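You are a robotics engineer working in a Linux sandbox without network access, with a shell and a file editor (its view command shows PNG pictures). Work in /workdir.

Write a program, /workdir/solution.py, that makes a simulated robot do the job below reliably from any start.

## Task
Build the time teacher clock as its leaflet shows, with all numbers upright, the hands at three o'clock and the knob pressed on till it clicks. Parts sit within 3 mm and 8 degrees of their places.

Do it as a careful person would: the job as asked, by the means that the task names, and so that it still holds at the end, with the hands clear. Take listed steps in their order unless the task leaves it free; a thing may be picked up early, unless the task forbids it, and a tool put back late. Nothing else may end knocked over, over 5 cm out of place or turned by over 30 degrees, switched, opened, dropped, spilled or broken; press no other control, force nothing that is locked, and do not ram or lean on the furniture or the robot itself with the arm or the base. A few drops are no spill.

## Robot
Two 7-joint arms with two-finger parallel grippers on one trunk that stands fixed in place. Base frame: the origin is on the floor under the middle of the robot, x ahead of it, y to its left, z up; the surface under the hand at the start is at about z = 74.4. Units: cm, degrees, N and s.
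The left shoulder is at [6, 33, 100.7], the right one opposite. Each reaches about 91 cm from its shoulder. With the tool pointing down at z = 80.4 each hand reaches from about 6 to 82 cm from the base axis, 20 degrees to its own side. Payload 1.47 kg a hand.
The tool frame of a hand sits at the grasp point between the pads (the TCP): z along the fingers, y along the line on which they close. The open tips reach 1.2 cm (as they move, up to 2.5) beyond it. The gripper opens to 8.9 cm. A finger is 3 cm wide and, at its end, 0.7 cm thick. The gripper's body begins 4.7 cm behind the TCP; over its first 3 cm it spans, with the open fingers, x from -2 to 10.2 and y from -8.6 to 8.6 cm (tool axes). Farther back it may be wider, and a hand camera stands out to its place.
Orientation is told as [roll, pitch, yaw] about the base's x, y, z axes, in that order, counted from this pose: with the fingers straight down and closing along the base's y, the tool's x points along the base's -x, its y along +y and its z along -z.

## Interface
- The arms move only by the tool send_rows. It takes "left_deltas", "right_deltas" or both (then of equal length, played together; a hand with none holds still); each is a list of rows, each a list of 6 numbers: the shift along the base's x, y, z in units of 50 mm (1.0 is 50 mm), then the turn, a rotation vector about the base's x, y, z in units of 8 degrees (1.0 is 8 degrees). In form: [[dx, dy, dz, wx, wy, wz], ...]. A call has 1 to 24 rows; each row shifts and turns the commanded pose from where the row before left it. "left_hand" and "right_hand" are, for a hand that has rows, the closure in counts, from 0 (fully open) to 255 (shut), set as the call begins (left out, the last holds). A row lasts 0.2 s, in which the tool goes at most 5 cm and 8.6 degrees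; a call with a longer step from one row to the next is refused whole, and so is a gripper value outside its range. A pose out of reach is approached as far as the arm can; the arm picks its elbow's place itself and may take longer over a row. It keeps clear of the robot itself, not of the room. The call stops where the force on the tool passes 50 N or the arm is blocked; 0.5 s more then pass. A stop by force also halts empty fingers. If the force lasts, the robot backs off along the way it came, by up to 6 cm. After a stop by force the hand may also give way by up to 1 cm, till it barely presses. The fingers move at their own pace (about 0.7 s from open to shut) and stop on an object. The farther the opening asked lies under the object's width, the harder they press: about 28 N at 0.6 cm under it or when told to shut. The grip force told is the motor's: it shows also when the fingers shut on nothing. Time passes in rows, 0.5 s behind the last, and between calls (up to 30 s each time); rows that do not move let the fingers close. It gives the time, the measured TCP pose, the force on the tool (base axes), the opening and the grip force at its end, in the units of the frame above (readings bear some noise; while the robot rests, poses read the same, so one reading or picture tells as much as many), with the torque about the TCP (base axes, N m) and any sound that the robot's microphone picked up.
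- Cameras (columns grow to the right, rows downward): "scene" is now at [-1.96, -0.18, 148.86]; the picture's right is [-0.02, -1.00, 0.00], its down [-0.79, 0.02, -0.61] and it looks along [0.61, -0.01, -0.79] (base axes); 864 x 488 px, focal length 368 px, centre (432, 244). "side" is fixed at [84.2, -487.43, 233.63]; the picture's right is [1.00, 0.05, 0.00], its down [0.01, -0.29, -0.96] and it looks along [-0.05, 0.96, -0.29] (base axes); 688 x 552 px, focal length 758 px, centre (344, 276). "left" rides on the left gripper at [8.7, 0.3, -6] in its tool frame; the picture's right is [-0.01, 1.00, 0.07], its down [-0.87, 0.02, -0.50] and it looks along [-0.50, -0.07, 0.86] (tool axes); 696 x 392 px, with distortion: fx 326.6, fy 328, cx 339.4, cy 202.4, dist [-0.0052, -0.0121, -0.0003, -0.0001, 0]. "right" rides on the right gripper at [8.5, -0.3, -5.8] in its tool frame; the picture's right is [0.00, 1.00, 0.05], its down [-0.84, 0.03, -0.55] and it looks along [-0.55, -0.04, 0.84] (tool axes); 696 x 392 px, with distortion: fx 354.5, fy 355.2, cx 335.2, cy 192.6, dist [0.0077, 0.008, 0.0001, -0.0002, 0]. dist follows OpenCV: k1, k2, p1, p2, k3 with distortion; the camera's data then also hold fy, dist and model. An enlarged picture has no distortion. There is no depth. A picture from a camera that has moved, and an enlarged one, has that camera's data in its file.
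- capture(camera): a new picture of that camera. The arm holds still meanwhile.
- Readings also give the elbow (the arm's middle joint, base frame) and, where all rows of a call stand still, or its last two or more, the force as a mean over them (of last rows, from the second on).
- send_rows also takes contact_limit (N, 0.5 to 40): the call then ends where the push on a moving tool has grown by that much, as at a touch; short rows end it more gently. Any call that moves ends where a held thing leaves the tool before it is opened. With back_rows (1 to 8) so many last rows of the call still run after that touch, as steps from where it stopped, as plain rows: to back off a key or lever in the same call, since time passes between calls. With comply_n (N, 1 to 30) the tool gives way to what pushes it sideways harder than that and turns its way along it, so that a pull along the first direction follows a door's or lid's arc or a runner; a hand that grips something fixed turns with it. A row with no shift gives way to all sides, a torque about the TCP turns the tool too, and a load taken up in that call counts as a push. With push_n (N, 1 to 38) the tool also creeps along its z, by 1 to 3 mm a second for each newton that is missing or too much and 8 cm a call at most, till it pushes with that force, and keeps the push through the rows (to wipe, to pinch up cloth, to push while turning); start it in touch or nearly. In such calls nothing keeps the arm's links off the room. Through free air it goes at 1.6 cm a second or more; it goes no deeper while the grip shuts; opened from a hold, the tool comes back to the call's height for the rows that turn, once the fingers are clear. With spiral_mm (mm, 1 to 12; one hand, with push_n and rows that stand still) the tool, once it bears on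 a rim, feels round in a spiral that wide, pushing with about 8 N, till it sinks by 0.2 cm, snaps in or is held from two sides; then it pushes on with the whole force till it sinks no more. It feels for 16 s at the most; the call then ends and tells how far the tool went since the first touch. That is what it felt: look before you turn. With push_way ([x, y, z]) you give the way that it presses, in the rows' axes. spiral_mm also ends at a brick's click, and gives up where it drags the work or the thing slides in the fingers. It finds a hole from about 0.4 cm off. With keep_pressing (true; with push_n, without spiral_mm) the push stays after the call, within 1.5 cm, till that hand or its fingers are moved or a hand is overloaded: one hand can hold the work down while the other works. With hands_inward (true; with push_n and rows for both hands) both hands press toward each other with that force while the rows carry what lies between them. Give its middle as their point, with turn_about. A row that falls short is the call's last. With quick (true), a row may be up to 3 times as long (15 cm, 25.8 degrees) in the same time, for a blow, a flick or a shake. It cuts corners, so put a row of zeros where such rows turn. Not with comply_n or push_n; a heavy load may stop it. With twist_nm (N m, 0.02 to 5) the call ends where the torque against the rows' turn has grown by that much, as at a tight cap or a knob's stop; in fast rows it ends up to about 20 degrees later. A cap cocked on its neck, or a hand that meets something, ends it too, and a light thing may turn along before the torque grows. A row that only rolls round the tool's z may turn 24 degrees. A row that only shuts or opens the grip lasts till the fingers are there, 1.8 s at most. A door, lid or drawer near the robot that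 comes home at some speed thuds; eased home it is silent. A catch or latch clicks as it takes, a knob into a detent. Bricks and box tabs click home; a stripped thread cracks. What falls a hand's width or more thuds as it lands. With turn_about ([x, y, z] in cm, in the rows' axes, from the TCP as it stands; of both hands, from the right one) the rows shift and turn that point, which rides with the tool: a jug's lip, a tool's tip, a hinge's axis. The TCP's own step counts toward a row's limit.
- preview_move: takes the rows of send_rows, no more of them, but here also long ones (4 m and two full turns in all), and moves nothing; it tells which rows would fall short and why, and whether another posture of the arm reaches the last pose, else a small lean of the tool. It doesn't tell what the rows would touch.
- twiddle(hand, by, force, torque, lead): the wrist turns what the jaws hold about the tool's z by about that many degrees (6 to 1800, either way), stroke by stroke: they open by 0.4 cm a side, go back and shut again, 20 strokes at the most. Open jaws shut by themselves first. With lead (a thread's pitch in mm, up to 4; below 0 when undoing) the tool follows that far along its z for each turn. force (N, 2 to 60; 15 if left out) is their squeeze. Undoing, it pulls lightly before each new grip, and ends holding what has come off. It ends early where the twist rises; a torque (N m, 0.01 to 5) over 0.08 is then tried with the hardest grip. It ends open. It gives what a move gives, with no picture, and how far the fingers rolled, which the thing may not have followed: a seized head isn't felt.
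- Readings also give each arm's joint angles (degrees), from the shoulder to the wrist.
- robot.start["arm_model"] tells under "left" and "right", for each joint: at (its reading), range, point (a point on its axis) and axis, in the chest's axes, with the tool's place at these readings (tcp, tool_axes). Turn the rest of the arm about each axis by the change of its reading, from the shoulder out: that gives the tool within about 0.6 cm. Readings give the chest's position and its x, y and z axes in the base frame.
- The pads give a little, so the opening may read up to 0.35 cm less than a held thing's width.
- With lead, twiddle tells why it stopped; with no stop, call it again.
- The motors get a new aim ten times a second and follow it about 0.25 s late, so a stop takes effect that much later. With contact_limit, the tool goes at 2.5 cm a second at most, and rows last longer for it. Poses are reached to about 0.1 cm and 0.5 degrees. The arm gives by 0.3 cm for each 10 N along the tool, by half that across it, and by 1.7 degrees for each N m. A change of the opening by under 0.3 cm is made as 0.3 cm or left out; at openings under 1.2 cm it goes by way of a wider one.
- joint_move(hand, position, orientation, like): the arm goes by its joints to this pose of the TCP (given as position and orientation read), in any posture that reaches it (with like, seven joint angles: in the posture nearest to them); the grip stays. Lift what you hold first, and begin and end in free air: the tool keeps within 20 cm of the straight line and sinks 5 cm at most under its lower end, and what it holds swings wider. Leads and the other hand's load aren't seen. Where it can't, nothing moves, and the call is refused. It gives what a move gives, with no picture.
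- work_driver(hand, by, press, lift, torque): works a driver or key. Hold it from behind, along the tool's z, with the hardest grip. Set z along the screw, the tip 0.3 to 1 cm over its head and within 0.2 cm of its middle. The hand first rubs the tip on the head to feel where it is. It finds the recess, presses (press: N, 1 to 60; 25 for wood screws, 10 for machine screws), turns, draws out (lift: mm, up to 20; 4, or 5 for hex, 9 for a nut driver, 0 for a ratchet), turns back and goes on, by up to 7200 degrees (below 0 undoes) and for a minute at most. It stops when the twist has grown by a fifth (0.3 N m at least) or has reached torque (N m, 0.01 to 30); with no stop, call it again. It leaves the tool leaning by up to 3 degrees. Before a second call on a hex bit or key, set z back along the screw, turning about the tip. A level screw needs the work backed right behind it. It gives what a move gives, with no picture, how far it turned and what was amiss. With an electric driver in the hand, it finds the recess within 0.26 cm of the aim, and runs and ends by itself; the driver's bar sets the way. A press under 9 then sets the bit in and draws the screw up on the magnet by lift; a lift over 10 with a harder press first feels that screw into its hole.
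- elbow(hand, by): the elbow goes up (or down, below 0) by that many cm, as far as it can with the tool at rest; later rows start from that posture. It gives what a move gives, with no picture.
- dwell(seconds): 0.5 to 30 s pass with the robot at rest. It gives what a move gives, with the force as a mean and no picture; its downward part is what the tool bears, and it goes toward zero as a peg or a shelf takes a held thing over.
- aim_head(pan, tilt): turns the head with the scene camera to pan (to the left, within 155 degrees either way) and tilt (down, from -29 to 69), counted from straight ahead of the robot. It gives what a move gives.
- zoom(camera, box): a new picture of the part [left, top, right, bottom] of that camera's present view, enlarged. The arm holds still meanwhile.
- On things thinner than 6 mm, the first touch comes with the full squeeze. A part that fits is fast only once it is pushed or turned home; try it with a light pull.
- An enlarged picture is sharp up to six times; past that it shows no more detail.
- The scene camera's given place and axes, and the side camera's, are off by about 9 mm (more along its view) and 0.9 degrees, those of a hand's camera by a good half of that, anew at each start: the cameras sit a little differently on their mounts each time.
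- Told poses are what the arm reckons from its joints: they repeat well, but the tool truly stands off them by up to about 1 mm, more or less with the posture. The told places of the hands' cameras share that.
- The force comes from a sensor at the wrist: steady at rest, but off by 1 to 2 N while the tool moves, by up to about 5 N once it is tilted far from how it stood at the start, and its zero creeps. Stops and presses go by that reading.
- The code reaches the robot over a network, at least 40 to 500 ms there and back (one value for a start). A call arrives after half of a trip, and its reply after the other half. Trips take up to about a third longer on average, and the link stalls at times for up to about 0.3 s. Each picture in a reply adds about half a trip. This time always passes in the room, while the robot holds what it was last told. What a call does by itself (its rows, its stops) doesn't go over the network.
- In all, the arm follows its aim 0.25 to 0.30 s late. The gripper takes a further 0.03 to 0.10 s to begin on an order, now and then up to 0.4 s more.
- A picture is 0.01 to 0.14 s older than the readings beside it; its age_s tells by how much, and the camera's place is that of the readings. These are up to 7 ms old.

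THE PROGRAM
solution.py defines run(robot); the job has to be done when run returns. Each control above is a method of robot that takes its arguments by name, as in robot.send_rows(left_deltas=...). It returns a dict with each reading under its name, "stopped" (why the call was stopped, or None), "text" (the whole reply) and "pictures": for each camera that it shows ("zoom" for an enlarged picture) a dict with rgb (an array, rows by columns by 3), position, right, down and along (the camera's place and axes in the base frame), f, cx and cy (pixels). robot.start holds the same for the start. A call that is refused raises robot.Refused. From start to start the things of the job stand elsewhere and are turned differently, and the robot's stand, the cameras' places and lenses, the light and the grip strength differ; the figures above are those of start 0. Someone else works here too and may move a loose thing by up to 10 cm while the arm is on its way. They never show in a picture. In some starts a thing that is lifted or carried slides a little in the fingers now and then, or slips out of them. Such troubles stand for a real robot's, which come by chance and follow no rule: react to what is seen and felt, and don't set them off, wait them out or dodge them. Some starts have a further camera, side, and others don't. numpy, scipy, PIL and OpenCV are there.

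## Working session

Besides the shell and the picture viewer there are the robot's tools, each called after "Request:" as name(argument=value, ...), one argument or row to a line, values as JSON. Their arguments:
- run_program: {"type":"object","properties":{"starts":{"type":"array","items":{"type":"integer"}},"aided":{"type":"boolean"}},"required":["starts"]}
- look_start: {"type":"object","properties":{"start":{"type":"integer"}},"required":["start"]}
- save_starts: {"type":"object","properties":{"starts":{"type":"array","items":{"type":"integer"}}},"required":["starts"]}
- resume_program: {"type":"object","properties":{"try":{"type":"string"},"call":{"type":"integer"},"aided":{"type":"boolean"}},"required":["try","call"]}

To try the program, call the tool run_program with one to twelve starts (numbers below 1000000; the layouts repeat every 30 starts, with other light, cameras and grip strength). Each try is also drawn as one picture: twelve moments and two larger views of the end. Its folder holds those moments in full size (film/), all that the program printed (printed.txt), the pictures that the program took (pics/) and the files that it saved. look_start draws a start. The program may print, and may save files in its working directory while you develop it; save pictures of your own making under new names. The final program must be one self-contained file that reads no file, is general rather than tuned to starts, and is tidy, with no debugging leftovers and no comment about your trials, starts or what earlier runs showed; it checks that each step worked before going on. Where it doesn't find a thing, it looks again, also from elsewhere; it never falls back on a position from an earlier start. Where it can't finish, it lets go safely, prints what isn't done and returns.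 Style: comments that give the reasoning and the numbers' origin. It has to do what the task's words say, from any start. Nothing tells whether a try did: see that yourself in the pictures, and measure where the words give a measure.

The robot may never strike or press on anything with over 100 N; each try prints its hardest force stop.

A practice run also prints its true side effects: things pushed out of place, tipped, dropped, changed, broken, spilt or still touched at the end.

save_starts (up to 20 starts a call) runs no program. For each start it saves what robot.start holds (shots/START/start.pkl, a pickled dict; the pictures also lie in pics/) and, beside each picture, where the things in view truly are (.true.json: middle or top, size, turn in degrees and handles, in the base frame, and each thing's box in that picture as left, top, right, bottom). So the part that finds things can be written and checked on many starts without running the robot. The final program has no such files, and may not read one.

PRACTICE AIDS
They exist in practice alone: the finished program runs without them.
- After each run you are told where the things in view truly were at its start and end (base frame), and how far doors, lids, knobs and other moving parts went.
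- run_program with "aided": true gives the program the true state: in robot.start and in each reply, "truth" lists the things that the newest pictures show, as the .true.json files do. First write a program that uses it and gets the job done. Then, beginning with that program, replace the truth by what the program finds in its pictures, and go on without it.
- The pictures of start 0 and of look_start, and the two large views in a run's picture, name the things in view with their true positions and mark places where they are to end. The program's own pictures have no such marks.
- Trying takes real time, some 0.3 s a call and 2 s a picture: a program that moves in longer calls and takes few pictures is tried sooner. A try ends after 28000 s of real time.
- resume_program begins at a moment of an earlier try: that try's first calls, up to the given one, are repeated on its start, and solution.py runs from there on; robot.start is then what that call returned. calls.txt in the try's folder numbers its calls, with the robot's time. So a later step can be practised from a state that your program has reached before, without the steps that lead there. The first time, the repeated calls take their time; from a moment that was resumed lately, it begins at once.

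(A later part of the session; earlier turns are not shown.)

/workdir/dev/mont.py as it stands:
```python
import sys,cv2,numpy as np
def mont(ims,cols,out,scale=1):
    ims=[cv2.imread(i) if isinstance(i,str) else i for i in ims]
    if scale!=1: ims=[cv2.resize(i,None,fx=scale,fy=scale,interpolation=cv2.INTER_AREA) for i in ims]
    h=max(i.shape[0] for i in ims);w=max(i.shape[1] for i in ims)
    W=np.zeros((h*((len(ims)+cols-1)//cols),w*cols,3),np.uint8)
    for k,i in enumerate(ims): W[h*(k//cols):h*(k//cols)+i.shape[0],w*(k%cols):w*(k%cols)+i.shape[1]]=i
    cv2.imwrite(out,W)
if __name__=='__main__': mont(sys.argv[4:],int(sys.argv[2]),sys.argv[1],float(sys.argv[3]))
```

```bash
cd /workdir && for s in 28 88; do echo == $s; grep -v "dwell\|zoom\| survey\|confirm" runs/034_start$s/trace.txt | sed -n '/^number 9/,/^number 10/p' | cut -c1-230; done
```

```text
== 28
number 9 block
TROUBLE the fingers cannot get at the number 9 block 
      # 245 join r 0 {} t 387.0 [36.05, -31.01, 121.56] [0.2, 0.0, -39.9] q [   4  -26    0  100    0  106 -136] el [ -2 -34 129] F [0.1, -0.3, -0.3] gap 3.63 0.1 
      # 246 capture scene
  face 60 [-0.06 -0.    0.01 -0.02]
      # 248 capture scene
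number 9 block
TROUBLE the fingers cannot get at the number 9 block 
      # 261 capture scene
  face 60 [ 0.01 -0.   -0.    0.  ]
      # 263 capture scene
number 9 block
TROUBLE the fingers cannot get at the number 9 block 
      # 276 capture scene
  face 60 [ 0.  0. -0.  0.]
      # 278 capture scene
number 9 block
  plan right lean 37 cost 9.39 [ 52. -15.] 
      # 291 send r 1 {'right_hand': 132} t 423.9 [36.03, -31.02, 121.6] [0.2, 0.0, -39.9] q [   4  -26    0  100    0  106 -136] el [ -2 -34 129] F [-0.2, -0.3, -0.2] gap 4.25 0.0 
      # 292 join r 0 {} t 427.8 [87.72, -26.68, 83.62] [0.1, 37.0, -164.2] q [  3  61   1  61  17  23 -26] el [ 34 -31 110] F [-0.2, -0.2, -0.8] gap 4.25 0.0 
  look 0.77 [ 0.1  -0.07 -3.01]
      # 295 send r 1 {} t 430.7 [87.83, -26.62, 81.19] [0.1, 37.4, -167.2] q [  5  64  -1  60  17  20 -22] el [ 34 -31 109] F [0.0, 0.1, 1.2] gap 4.25 0.0 
TROUBLE the right arm was at the end of its reach 
      # 296 send r 1 {} t 431.7 [87.71, -26.62, 82.01] [0.0, 36.9, -167.2] q [  5  62  -1  61  17  21 -22] el [ 34 -31 110] F [-0.2, 0.0, -1.5] gap 4.25 0.0 
TROUBLE the right arm was at the end of its reach 
      # 297 send r 1 {} t 432.6 [87.73, -26.63, 82.67] [0.0, 37.0, -167.2] q [  5  62  -2  61  17  22 -22] el [ 34 -31 110] F [-0.3, 0.1, -0.5] gap 4.25 0.0 
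      # 298 join r 0 {} t 435.8 [36.0, -30.97, 121.68] [0.2, -0.2, -40.0] q [   4  -26    0  100    0  106 -136] el [ -2 -34 129] F [-0.2, 0.0, 0.0] gap 4.25 0.0 
      # 299 capture scene
  face 60 [ 0.  0. -0.  0.]
      # 301 capture scene
number 9 block
  plan right lean 37 cost 10.48 [ 52. -15.] 
      # 314 send r 1 {'right_hand': 132} t 448.7 [36.04, -31.02, 121.61] [0.1, -0.1, -40.1] q [   4  -26    0  100    0  106 -136] el [ -2 -34 129] F [0.1, -0.2, -0.1] gap 4.25 0.1 
      # 315 join r 0 {} t 451.8 [87.67, -26.61, 83.67] [0.3, 37.1, -164.0] q [  3  60   1  61  17  23 -26] el [ 34 -31 111] F [-0.2, 0.2, -0.4] gap 4.25 0.2 
  look 0.79 [ 0.12 -0.1  -2.18]
      # 318 send r 1 {} t 454.8 [87.78, -26.77, 80.59] [0.0, 36.7, -166.4] q [  4  64   0  60  17  21 -23] el [ 35 -31 109] F [-0.5, 0.4, -0.8] gap 4.25 0.0 
      # 319 send r 1 {'contact_limit': 5} t 456.9 [87.84, -26.78, 77.2] [0.0, 36.8, -166.3] q [  4  68   1  57  17  18 -24] el [ 35 -31 107] F [-0.6, -0.3, 0.0] gap 4.25 0.1 
      # 320 send r 1 {'right_hand': 183} t 458.6 [87.83, -26.75, 77.2] [-0.1, 36.8, -166.4] q [  4  68   1  57  17  18 -24] el [ 35 -31 107] F [-0.4, 0.3, -0.2] gap 3.29 27.5 
  grip 3.29 3.3 27.5
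      # 321 send r 2 {} t 459.7 [87.86, -26.75, 80.37] [-0.1, 36.8, -166.4] q [  4  65   0  59  16  21 -23] el [ 35 -31 108] F [-0.4, 0.5, -0.9] gap 3.29 27.3 
      # 322 send r 8 {} t 462.8 [79.27, -25.46, 80.31] [-1.6, 35.7, -167.8] q [  3  47   5  91  20   7 -27] el [ 31 -31 117] F [-0.2, 0.2, -0.9] gap 3.29 27.2 
      # 323 send r 8 {} t 465.9 [73.2, -17.8, 81.04] [-7.5, 25.0, -178.1] q [19 40 -6 98 20 18 -6] el [ 28 -26 120] F [-0.6, 0.0, -0.4] gap 3.29 27.4 
      # 324 join r 0 {} t 467.1 [73.17, -17.81, 81.12] [-7.3, 25.5, -178.2] q [12 39  1 99  8 16  2] el [ 28 -28 120] F [-0.2, -0.1, -0.3] gap 3.29 26.9 
      # 325 send r 8 {} t 469.4 [66.12, -13.64, 81.99] [-4.4, 17.2, 172.5] q [ 28  31 -10 106   3  26  24] el [ 24 -25 123] F [0.0, 0.0, -0.3] gap 3.29 27.6 
      # 326 join r 0 {} t 470.5 [66.14, -13.64, 81.95] [-4.4, 17.2, 172.5] q [ 19  31   0 106  -7  26  32] el [ 25 -27 123] F [-0.2, -0.5, -0.5] gap 3.29 27.4 
      # 327 send r 8 {} t 472.8 [58.92, -12.44, 82.0] [2.5, 18.1, 159.5] q [ 37  24 -13 116 -18  31  62] el [ 20 -24 125] F [0.0, -0.2, -0.3] gap 3.29 27.3 
      # 328 join r 0 {} t 474.7 [58.9, -12.49, 81.88] [2.7, 17.7, 159.5] q [ 27  24  -3 115 -25  33  66] el [ 21 -26 125] F [0.0, 0.2, -0.3] gap 3.29 27.5 
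      # 329 send r 7 {} t 476.9 [51.56, -14.56, 81.71] [-0.1, 37.0, 135.8] q [ 47  17 -14 128 -54  41 122] el [ 16 -24 127] F [0.0, 0.3, -0.5] gap 3.29 27.5 
      # 330 join r 0 {} t 478.0 [51.58, -14.63, 81.62] [0.0, 37.0, 135.9] q [ 36  16  -3 128 -58  43 124] el [ 17 -25 127] F [0.2, 0.4, -0.5] gap 3.29 27.6 
      # 331 send r 1 {'contact_limit': 5} t 480.1 [51.58, -14.65, 78.13] [0.0, 37.0, 135.9] q [ 37  22  -4 127 -62  40 129] el [ 19 -24 126] F [0.2, 0.5, -0.5] gap 3.29 27.6 
      # 332 send r 18 {'contact_limit': 3} t 483.4 [51.6, -14.57, 77.17] [0.0, 36.9, 135.9] q [ 37  23  -4 127 -62  39 130] el [ 19 -23 126] F [0.1, 0.4, 0.2] gap 3.29 27.6 ["stopped in row 13 (right hand): the force on the tool c
      # 333 send r 1 {'right_hand': 143} t 484.5 [51.6, -14.57, 77.16] [0.0, 36.9, 135.9] q [ 37  23  -4 127 -62  39 130] el [ 19 -23 126] F [0.0, 0.6, -0.3] gap 3.89 0.0 
      # 334 send r 3 {} t 485.8 [51.6, -14.6, 83.57] [0.0, 36.9, 135.9] q [ 36  14  -3 128 -56  44 121] el [ 16 -26 128] F [-0.2, 0.4, -0.4] gap 3.89 0.1 
  plan left lean 0 cost 1.16  
      # 335 send l 1 {'left_hand': 166} t 486.7 [36.01, 30.97, 121.83] [-0.1, -0.2, 40.0] q [   4  -26    0  100    0  106 -136] el [ -2  34 129] F [0.4, 0.3, 0.9] gap 3.03 0.0 
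      # 336 join r 0 {} t 492.7 [36.05, -31.01, 121.56] [0.2, 0.0, -40.1] q [   4  -26    0  100    0  106 -136] el [ -2 -34 129] F [-0.2, -0.3, 0.0] gap 3.89 0.1 
      # 337 join l 0 {} t 495.8 [52.05, -14.93, 83.54] [0.0, 0.0, 45.9] q [ 44  46   3  71  -3  63 -86] el [ 24  15 117] F [0.3, 0.0, 0.8] gap 3.03 0.0 
  look 0.97 [-0.03 -0.08 -0.25]
      # 340 send l 1 {} t 498.2 [52.0, -15.11, 80.69] [-0.3, -0.1, 45.4] q [ 44  48   4  72  -3  59 -87] el [ 24  15 116] F [0.1, 0.2, 1.5] gap 3.03 0.1 
      # 341 send l 1 {'contact_limit': 5} t 501.1 [51.98, -15.17, 76.94] [-0.1, 0.0, 45.4] q [ 45  52   2  73  -2  55 -87] el [ 24  14 115] F [0.4, 0.1, 0.8] gap 3.03 0.2 
      # 342 send l 1 {'left_hand': 218} t 502.7 [51.88, -15.16, 76.98] [-0.2, 0.0, 45.4] q [ 45  52   2  73  -2  55 -87] el [ 24  14 115] F [0.3, 0.1, 0.8] gap 2.11 27.8 
  grip 2.11 2.1 27.8
      # 343 send l 2 {} t 503.8 [51.95, -15.09, 81.33] [-0.2, 0.0, 45.4] q [ 45  48   2  72  -2  60 -87] el [ 24  15 116] F [0.4, -0.1, 0.7] gap 2.11 27.4 
      # 344 send l 8 {} t 506.2 [54.98, -9.68, 81.28] [-0.3, 0.0, 40.3] q [ 39  44   4  78  -3  57 -97] el [ 25  18 118] F [0.3, 0.1, 0.8] gap 2.07 27.3 
      # 345 send l 8 {} t 508.5 [57.33, -3.81, 83.29] [0.0, -0.1, 35.5] q [  32   39    4   84   -3   57 -107] el [ 25  21 120] F [0.2, 0.0, 0.6] gap 2.07 27.3 
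      # 346 send l 8 {} t 510.8 [58.9, 2.18, 83.33] [-0.1, -0.1, 30.6] q [  28   35    3   90   -2   54 -118] el [ 25  23 122] F [0.2, 0.1, 0.5] gap 2.07 27.7 
      # 347 send l 8 {} t 513.1 [59.75, 8.26, 83.32] [-0.1, -0.1, 25.4] q [  22   32    4   97   -2   52 -128] el [ 24  25 123] F [0.2, 0.1, 0.9] gap 2.07 27.6 
      # 348 send l 6 {} t 515.0 [59.75, 14.29, 83.39] [-0.1, 0.0, 20.9] q [  16   27    4  103   -2   50 -138] el [ 23  28 124] F [0.2, 0.2, 0.6] gap 2.07 27.3 
  lookout [-0. -0.] 36
  face 41 [-0.06 -0.04 -0.07 -0.26]
  jaws 0.88 [ 0.    0.   -0.12 -0.   -0.   -0.  ]
      # 351 send l 1 {'contact_limit': 6} t 518.9 [59.7, 14.29, 79.5] [-0.1, 0.0, 20.5] q [  15   31    4  104   -3   45 -138] el [ 25  27 123] F [0.5, 0.3, 0.6] gap 2.07 27.9 
      # 352 send l 14 {'contact_limit': 6} t 522.4 [59.75, 14.26, 78.18] [-0.1, -0.2, 20.5] q [  15   33    4  104   -3   43 -138] el [ 25  27 123] F [1.8, 0.9, 4.0] gap 2.07 27.6 
  sunk [ 0.05 -0.04 -0.08 -0.02 -0.22 -0.16] 0.6
      # 353 send l 1 {'left_hand': 178} t 523.9 [59.69, 14.26, 77.92] [-0.1, -0.2, 20.5] q [  15   33    4  105   -3   42 -138] el [ 25  27 122] F [0.3, 0.3, 0.7] gap 2.66 0.1 
      # 354 send l 3 {} t 525.2 [59.65, 14.27, 84.41] [0.0, 0.0, 20.5] q [  16   26    4  103   -2   51 -139] el [ 23  28 125] F [0.2, 0.3, 0.8] gap 2.66 0.0 
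  face 42 [0.   0.   0.01 0.02]
number 10 block
== 88
number 9 block
TROUBLE the fingers cannot get at the number 9 block 
      # 244 join r 0 {} t 360.0 [35.92, -31.03, 121.73] [0.1, 0.0, -40.0] q [   4  -26    0  100    0  106 -136] el [ -2 -34 129] F [-0.4, -0.1, 0.3] gap 3.64 0.0 
      # 245 capture scene
  face 60 [ 0.01  0.    0.01 -0.01]
      # 247 capture scene
number 9 block
TROUBLE the fingers cannot get at the number 9 block 
      # 260 capture scene
  face 60 [0.   0.   0.01 0.  ]
      # 262 capture scene
number 9 block
TROUBLE the fingers cannot get at the number 9 block 
      # 275 capture scene
  face 60 [-0. -0.  0.  0.]
      # 277 capture scene
number 9 block
  plan right lean 45 cost 9.83 [ 52. -15.] 
      # 290 send r 1 {'right_hand': 132} t 390.9 [35.97, -31.0, 121.72] [0.0, 0.0, -40.0] q [   4  -26    0  100    0  106 -136] el [ -2 -34 129] F [-0.2, -0.2, 0.4] gap 4.23 0.0 
      # 291 join r 0 {} t 393.6 [87.62, -26.81, 83.93] [-0.4, 45.3, -164.5] q [  2  58   6  69  30  10 -40] el [ 34 -32 112] F [-0.8, -0.4, 1.0] gap 4.23 0.1 
  look 0.94 [ 0.19  0.05 -0.42]
  plan right lean 45 cost 0.93 [ 61. -30.] ('RESCUE', 'number 9 block', 0)
      # 294 send r 1 {'right_hand': 120} t 396.7 [87.54, -26.77, 83.56] [-0.3, 45.0, -164.4] q [  2  59   5  69  29  10 -40] el [ 34 -32 112] F [-0.8, -0.4, 0.1] gap 4.64 0.0 
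      # 295 join r 0 {} t 398.1 [87.88, -26.88, 82.78] [0.0, 45.0, -149.9] q [  0  62   5  60  44  23 -66] el [ 34 -33 110] F [-0.6, -0.9, 0.6] gap 4.64 0.1 
  look 0.78 [-0.02 -0.02  0.25]
      # 298 send r 1 {} t 400.9 [87.79, -26.82, 79.79] [0.0, 45.0, -149.9] q [ -1  66   7  59  45  21 -68] el [ 35 -33 108] F [-0.9, -0.9, 0.5] gap 4.64 0.1 
      # 299 send r 1 {'contact_limit': 5} t 403.0 [87.76, -26.9, 76.28] [0.0, 45.0, -149.9] q [ -2  70   9  56  45  20 -70] el [ 35 -33 106] F [-0.8, -0.5, 0.6] gap 4.64 0.1 
      # 300 send r 1 {'right_hand': 171} t 404.8 [87.75, -26.9, 76.26] [0.0, 45.0, -149.9] q [ -2  70   9  56  45  20 -70] el [ 35 -33 106] F [-0.6, -0.7, 0.2] gap 3.72 16.7 
  grip 3.72 3.72 16.7
      # 301 send r 2 {} t 405.8 [87.75, -26.91, 79.3] [0.0, 44.9, -149.9] q [ -1  66   8  59  44  21 -68] el [ 35 -33 108] F [-1.1, -0.2, 0.0] gap 3.72 15.9 
      # 302 send r 8 {} t 408.1 [79.46, -28.8, 79.69] [0.3, 34.0, -149.3] q [  0  49   2  84  42  22 -65] el [ 31 -33 116] F [-0.7, -0.6, 0.3] gap 3.72 16.9 
      # 303 send r 8 {} t 410.4 [72.3, -30.95, 79.87] [0.0, 27.1, -150.0] q [  4  38  -3 101  41  23 -64] el [ 28 -32 121] F [-0.5, 0.0, 0.5] gap 3.72 16.7 
      # 304 join r 0 {} t 411.6 [72.32, -31.07, 79.95] [0.0, 27.1, -150.1] q [ -3  37   4 102  33  20 -59] el [ 28 -34 121] F [-0.9, -0.4, 0.0] gap 3.72 16.7 
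      # 305 send r 8 {} t 413.9 [66.98, -24.67, 80.03] [-7.4, 6.5, 179.8] q [ 18  36 -14  99  22  41  -9] el [ 27 -28 122] F [-0.4, -0.3, 0.3] gap 3.72 16.4 
      # 306 join r 0 {} t 415.0 [66.94, -24.79, 79.87] [-7.3, 6.4, 179.3] q [  6  35   0 100  10  39  -1] el [ 27 -31 122] F [-0.7, -0.2, 0.1] gap 3.72 16.8 
      # 307 send r 8 {} t 417.2 [61.08, -25.39, 80.31] [15.1, 9.5, 137.5] q [ 30  35 -20  99  -6  55  61] el [ 25 -24 122] F [-0.2, 0.0, 0.2] gap 3.72 16.5 
      # 308 join r 0 {} t 418.5 [61.12, -25.38, 80.32] [15.0, 9.2, 137.0] q [ 15  33  -1  98 -18  57  69] el [ 26 -28 122] F [-0.1, 0.2, 0.0] gap 3.72 16.7 
      # 309 send r 8 {} t 420.7 [60.32, -27.84, 80.07] [14.9, 31.5, 114.3] q [ 28  36 -12  99 -29  61 104] el [ 26 -24 121] F [0.3, -0.2, 0.6] gap 3.67 16.1 
      # 310 join r 0 {} t 421.8 [60.35, -27.87, 80.0] [14.8, 31.1, 114.3] q [ 19  36  -2  98 -35  64 108] el [ 26 -26 121] F [0.0, -0.4, 0.2] gap 3.67 16.5 
      # 311 send r 5 {} t 423.6 [61.02, -29.2, 79.5] [-0.2, 45.1, 92.9] q [ 27  39  -9  98 -42  65 132] el [ 27 -24 120] F [0.5, 0.3, 0.2] gap 3.67 16.8 
      # 312 join r 0 {} t 424.6 [61.0, -29.25, 79.5] [-0.2, 45.1, 92.9] q [ 22  39  -4  98 -45  67 133] el [ 27 -25 120] F [0.1, -0.1, 0.4] gap 3.67 16.8 
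      # 313 send r 1 {'contact_limit': 5} t 426.1 [60.88, -29.3, 77.22] [-0.1, 45.1, 92.9] q [ 23  42  -4  98 -45  65 135] el [ 28 -24 119] F [0.4, -0.1, 0.4] gap 3.67 16.7 
      # 314 send r 18 {'contact_limit': 3} t 429.3 [60.94, -29.3, 76.26] [-0.1, 45.1, 92.9] q [ 23  43  -4  97 -46  64 136] el [ 28 -24 119] F [0.5, -0.2, 1.0] gap 3.67 16.6 ["stopped in row 13 (right hand): the force on the tool 
      # 315 send r 1 {'right_hand': 120} t 430.4 [60.93, -29.3, 76.25] [-0.1, 45.1, 92.9] q [ 23  43  -4  97 -46  64 136] el [ 28 -24 119] F [0.2, -0.1, 0.9] gap 4.67 0.1 
      # 316 send r 3 {} t 431.6 [60.89, -29.31, 82.71] [0.4, 44.9, 93.4] q [ 23  35  -4  98 -44  69 130] el [ 26 -25 122] F [0.4, 0.2, 0.4] gap 4.67 0.0 
      # 317 join r 0 {} t 433.0 [59.78, -28.28, 85.98] [-5.7, 18.9, 63.0] q [ 14  25  -2 102 -20  62 138] el [ 23 -29 125] F [-0.1, -0.1, 0.2] gap 4.67 0.0 
      # 318 join r 0 {} t 434.4 [62.16, -28.33, 87.33] [0.0, -5.0, 33.0] q [  5  20  -1 108   4  48 148] el [ 21 -32 126] F [-0.3, -0.2, 0.2] gap 4.67 0.1 
      # 319 send r 1 {'right_hand': 83} t 435.4 [62.15, -28.32, 87.32] [0.0, -5.0, 33.0] q [  5  20  -1 108   4  48 148] el [ 21 -32 126] F [-0.1, -0.1, 0.3] gap 5.97 0.2 
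      # 322 join r 0 {} t 440.0 [61.89, -34.23, 87.28] [-0.2, -4.8, 153.1] q [-2 25  0 98  2 61 24] el [ 23 -34 125] F [-0.4, -0.2, -0.1] gap 5.97 0.1 
      # 323 send r 1 {'right_hand': 83} t 440.9 [61.88, -34.22, 87.28] [-0.2, -4.8, 153.0] q [-2 25  0 98  2 61 24] el [ 23 -34 125] F [-0.3, -0.1, -0.1] gap 5.97 0.1 
      # 326 join r 0 {} t 444.1 [64.85, -28.37, 87.33] [-0.1, -4.8, -146.9] q [  5  31   0  89  -3  64 -26] el [ 26 -31 123] F [-1.2, 0.0, 0.0] gap 5.97 0.0 
      # 327 send r 1 {'right_hand': 83} t 444.9 [64.86, -28.37, 87.33] [-0.1, -4.8, -146.9] q [  5  32   0  88  -3  64 -27] el [ 26 -31 123] F [-0.2, -0.1, 0.1] gap 5.97 0.2 
      # 330 join r 0 {} t 448.1 [58.98, -27.44, 87.29] [-0.2, -5.0, -86.8] q [  6  18   2 110  -7  53 -81] el [ 20 -31 127] F [-0.1, 0.0, 0.3] gap 5.97 0.0 
      # 331 send r 1 {'right_hand': 83} t 449.0 [59.01, -27.42, 87.3] [-0.2, -5.0, -86.9] q [  6  18   2 110  -7  53 -81] el [ 20 -31 127] F [-0.4, 0.0, 0.3] gap 5.97 0.1 
  face 22 [ 0.17 -0.08  0.02  0.05]
  examine number 9 block [ 61.  -30.   74.3] 0.91 (array([ 61.04, -30.01,  73.21]), 2, -101)
  plan right lean 8 cost 2.0  
      # 334 send r 1 {'right_hand': 166} t 454.2 [59.01, -27.43, 87.3] [-0.2, -5.0, -86.9] q [  6  18   2 110  -7  53 -81] el [ 20 -31 127] F [0.0, -0.2, 0.2] gap 3.08 0.1 
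      # 335 join r 0 {} t 457.1 [60.95, -30.01, 83.46] [0.2, 8.1, 169.1] q [  5  20  -1 116  -3  36  17] el [ 21 -32 126] F [-0.4, 0.0, 0.5] gap 3.08 0.1 
  look 0.94 [-0.05 -0.03 -0.42]
      # 338 send r 1 {} t 459.4 [60.83, -29.96, 80.51] [-0.1, 7.8, 168.8] q [  4  23  -1 117  -3  32  17] el [ 22 -32 125] F [-0.4, 0.2, -0.4] gap 3.08 0.1 
      # 339 send r 1 {'contact_limit': 5} t 461.5 [60.86, -30.05, 77.04] [0.0, 7.8, 168.8] q [  5  28  -1 118  -3  27  17] el [ 24 -32 124] F [-0.4, 0.0, 0.4] gap 3.08 0.1 
      # 340 send r 1 {'right_hand': 218} t 462.6 [60.86, -29.97, 77.04] [0.0, 7.9, 168.8] q [  5  28  -1 118  -3  27  18] el [ 24 -32 124] F [-0.5, -0.3, 0.5] gap 2.07 20.4 
  grip 2.07 2.1 20.4
      # 341 send r 2 {} t 463.6 [60.77, -29.97, 80.23] [0.0, 7.8, 168.8] q [  5  24  -1 118  -3  32  17] el [ 23 -32 126] F [-0.6, -0.1, 0.0] gap 2.07 20.5 
      # 342 send r 8 {} t 465.9 [64.13, -21.86, 80.29] [0.0, 7.7, 175.3] q [ 10  30   1 106  -5  36  20] el [ 25 -30 123] F [-0.3, -0.1, 0.2] gap 2.07 19.9 
      # 343 send r 8 {} t 468.2 [65.84, -13.0, 81.46] [0.0, 7.8, -178.4] q [16 36  3 95 -6 42 22] el [ 26 -27 121] F [-0.3, -0.5, 0.0] gap 2.07 20.9 
      # 344 send r 8 {} t 470.4 [65.77, -3.74, 83.49] [-0.1, 7.8, -172.0] q [23 41  5 83 -8 49 23] el [ 27 -24 119] F [-0.4, 0.0, 0.0] gap 2.07 20.5 
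      # 345 join r 0 {} t 471.4 [65.78, -3.75, 83.51] [-0.1, 7.9, -172.0] q [27 40  0 83 -3 49 21] el [ 26 -23 120] F [-0.2, 0.0, -0.2] gap 2.07 20.4 
      # 346 send r 8 {} t 473.7 [63.75, 5.38, 83.52] [0.5, 8.0, -165.6] q [33 47  2 72 -5 54 23] el [ 27 -19 117] F [-0.9, -0.3, 0.2] gap 2.07 20.4 
      # 347 send r 8 {} t 475.9 [59.95, 14.12, 83.45] [0.4, 8.3, -159.3] q [40 53  3 62 -7 58 25] el [ 26 -16 114] F [-0.2, -0.5, 0.1] gap 2.07 21.0 
  lookout [-0. -0.] 52
  face 60 [-0.17  0.11 -0.05 -0.08]
  jaws 0.69 [ 0.    0.02 -0.06 -0.01 -0.    0.  ]
      # 350 send r 1 {'contact_limit': 6} t 479.6 [59.77, 14.25, 79.64] [0.4, 8.3, -159.3] q [40 56  3 64 -7 54 25] el [ 26 -15 113] F [-0.5, -0.2, 0.1] gap 2.07 19.9 
      # 351 send r 14 {'contact_limit': 6} t 483.2 [59.81, 14.3, 78.26] [0.2, 7.9, -159.4] q [40 57  3 63 -7 53 25] el [ 27 -15 112] F [-1.1, -0.6, 3.8] gap 2.07 19.9 
  sunk [ 0.03 -0.05 -0.09 -0.23  0.02  0.04] 0.1
      # 352 send r 1 {'right_hand': 178} t 484.2 [59.74, 14.29, 78.1] [0.1, 7.9, -159.4] q [40 57  3 63 -7 52 25] el [ 27 -15 112] F [-0.6, -0.2, 0.4] gap 2.72 0.1 
      # 353 send r 3 {} t 485.6 [59.75, 14.29, 84.55] [0.1, 8.0, -159.4] q [40 52  4 61 -7 59 25] el [ 26 -16 114] F [-0.3, -0.2, 0.7] gap 2.72 0.0 
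  face 58 [-0.02 -0.03  0.03 -0.01]
number 10 block
```

```bash
cd /workdir && ls runs/034_start58/pics | sed -n '1,3p'; ls runs/034_start58/pics | grep "^33[0-9]\|^35[0-4]\|^37[0-5]"; cat dev/pic.py; cat dev/t_leaf.py; cat dev/x5.py; python3 -c "
from PIL import Image
print(Image.open('runs/034_start58/film/07_427s.png').size)"
```

```text
000_left.json
000_left.png
000_right.json
330_zoom.json
330_zoom.png
331_zoom.json
331_zoom.png
332_zoom.json
332_zoom.png
333_zoom.json
333_zoom.png
334_scene.json
334_scene.png
335_zoom.json
335_zoom.png
336_scene.json
336_scene.png
337_zoom.json
337_zoom.png
338_zoom.json
338_zoom.png
339_zoom.json
339_zoom.png
350_zoom.json
350_zoom.png
351_scene.json
351_scene.png
352_zoom.json
352_zoom.png
353_zoom.json
353_zoom.png
354_zoom.json
354_zoom.png
371_scene.json
371_scene.png
372_zoom.json
372_zoom.png
373_scene.json
373_scene.png
374_zoom.json
374_zoom.png
375_zoom.json
375_zoom.png
from lib import *
def zoomfile(run,call):
    d=glob.glob(f'/workdir/runs/{run}')[0]
    side={int(l.split()[1]):l.split()[3] for l in open(d+'/trace.txt') if l.startswith('      #') and l.split()[2]=='zoom'}
    return dict(zip(sorted(side),sorted(glob.glob(d+'/pics/*_zoom.png'),key=lambda f:int(os.path.basename(f).split('_')[0]))))[max(c for c in side if c<=call)]
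if __name__=='__main__':
    cols=int(sys.argv[1]);sc=float(sys.argv[2])
    ims=[cv2.resize(cv2.imread(zoomfile(a.split(':')[0],int(a.split(':')[1]))),None,fx=sc,fy=sc,interpolation=cv2.INTER_AREA) for a in sys.argv[3:]]
    mont(ims,cols,'/workdir/pics/a.png')
from lib import *
for d in sorted(glob.glob('../runs/'+sys.argv[1])):
    F=sorted(glob.glob(d+'/pics/*_scene.png'),key=lambda f:int(os.path.basename(f).split('_')[0]))
    if len(F)<3: continue
    a,b=load(F[1]),load(F[-1]);R=Room.__new__(Room);R.z=74.4;c=a.project(R.leaflet_corners(a))
    g=[blur(v.rgb.mean(2),.7) for v in(a,b)];g=[(x*128/x.mean()).clip(0,255).astype(np.uint8) for x in g]
    p,_,_=cv2.calcOpticalFlowPyrLK(g[0],g[1],(c*.85+c.mean(0)*.15).astype(np.float32),None,winSize=(19,19))
    print(os.path.basename(d)[4:],round(float(norm(p-(c*.85+c.mean(0)*.15),axis=1).max()/a.pixels_per_cm(np.array([85,0,80]))),2),end='; ')
def _look(self):
    self.clear_away(); self.first_look(0)
    arm = self.arms[1]
    for i, (p, f, l) in enumerate([((78, -48, 92), 60, 50), ((84, -46, 90), 50, 60), ((76, -30, 95), 10, 65)]):
        try:
            arm.jump(tool_pose(p, f, l)); cv2.imwrite(f"behind{i}.png", arm.look().rgb[..., ::-1].clip(0, 255).astype(np.uint8))
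        except Trouble as e: print(e)
    v = View.of(self.link.call("capture", camera="side")["pictures"]["side"]); c = v.project(np.array([88., -15, 88]))
    cv2.imwrite("behind3.png", self.link.zoom("side", c - (57, 46), c + (57, 46)).rgb[..., ::-1])
    raise Trouble("only looked")
Builder.build = _look
Builder.clear_away = (lambda f: lambda self: f(self) if self.table is None else None)(Builder.clear_away)
(640, 400)
```

View /workdir/runs/034_start88/film.png

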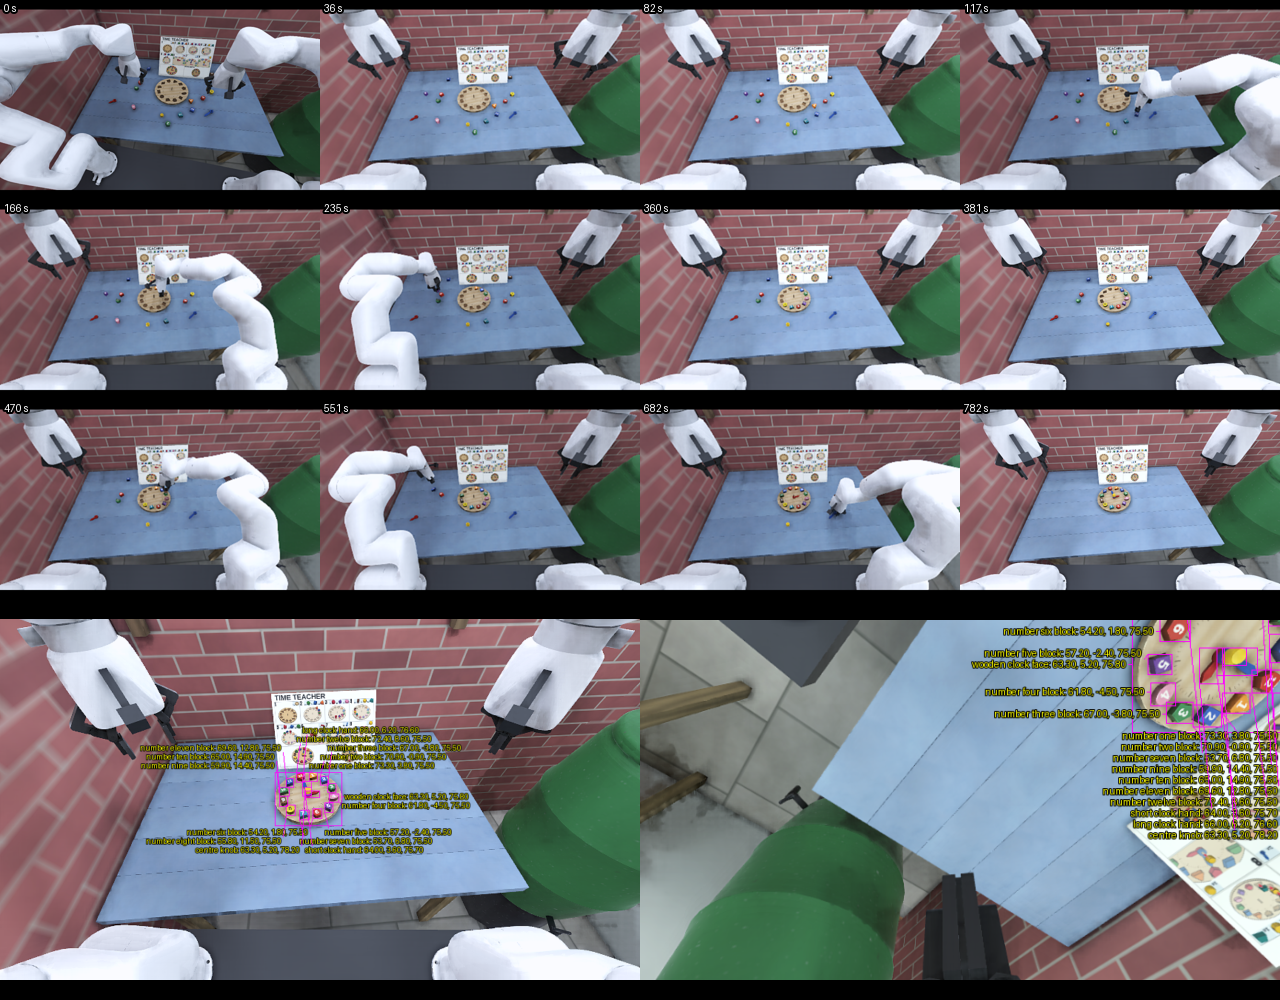

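```bash
cd /workdir/dev && python3 pic.py 2 0.8 034_start58:330 034_start58:352 034_start58:373 034_start88:293 034_start88:297 034_start28:294 && python3 - <<'E'
from lib import *
ims=[]
for s in (88,58,28):
    d=f'/workdir/runs/034_start{s}'
    F=sorted(glob.glob(d+'/pics/*_scene.png'),key=lambda f:int(os.path.basename(f).split('_')[0]))
    for f in (F[1],F[-1]):
        ims.append(cv2.resize(cv2.imread(f)[80:240,340:560],None,fx=3,fy=3,interpolation=cv2.INTER_CUBIC))
mont(ims,2,'/workdir/pics/b.png')
E
```

```text
(no output)
```

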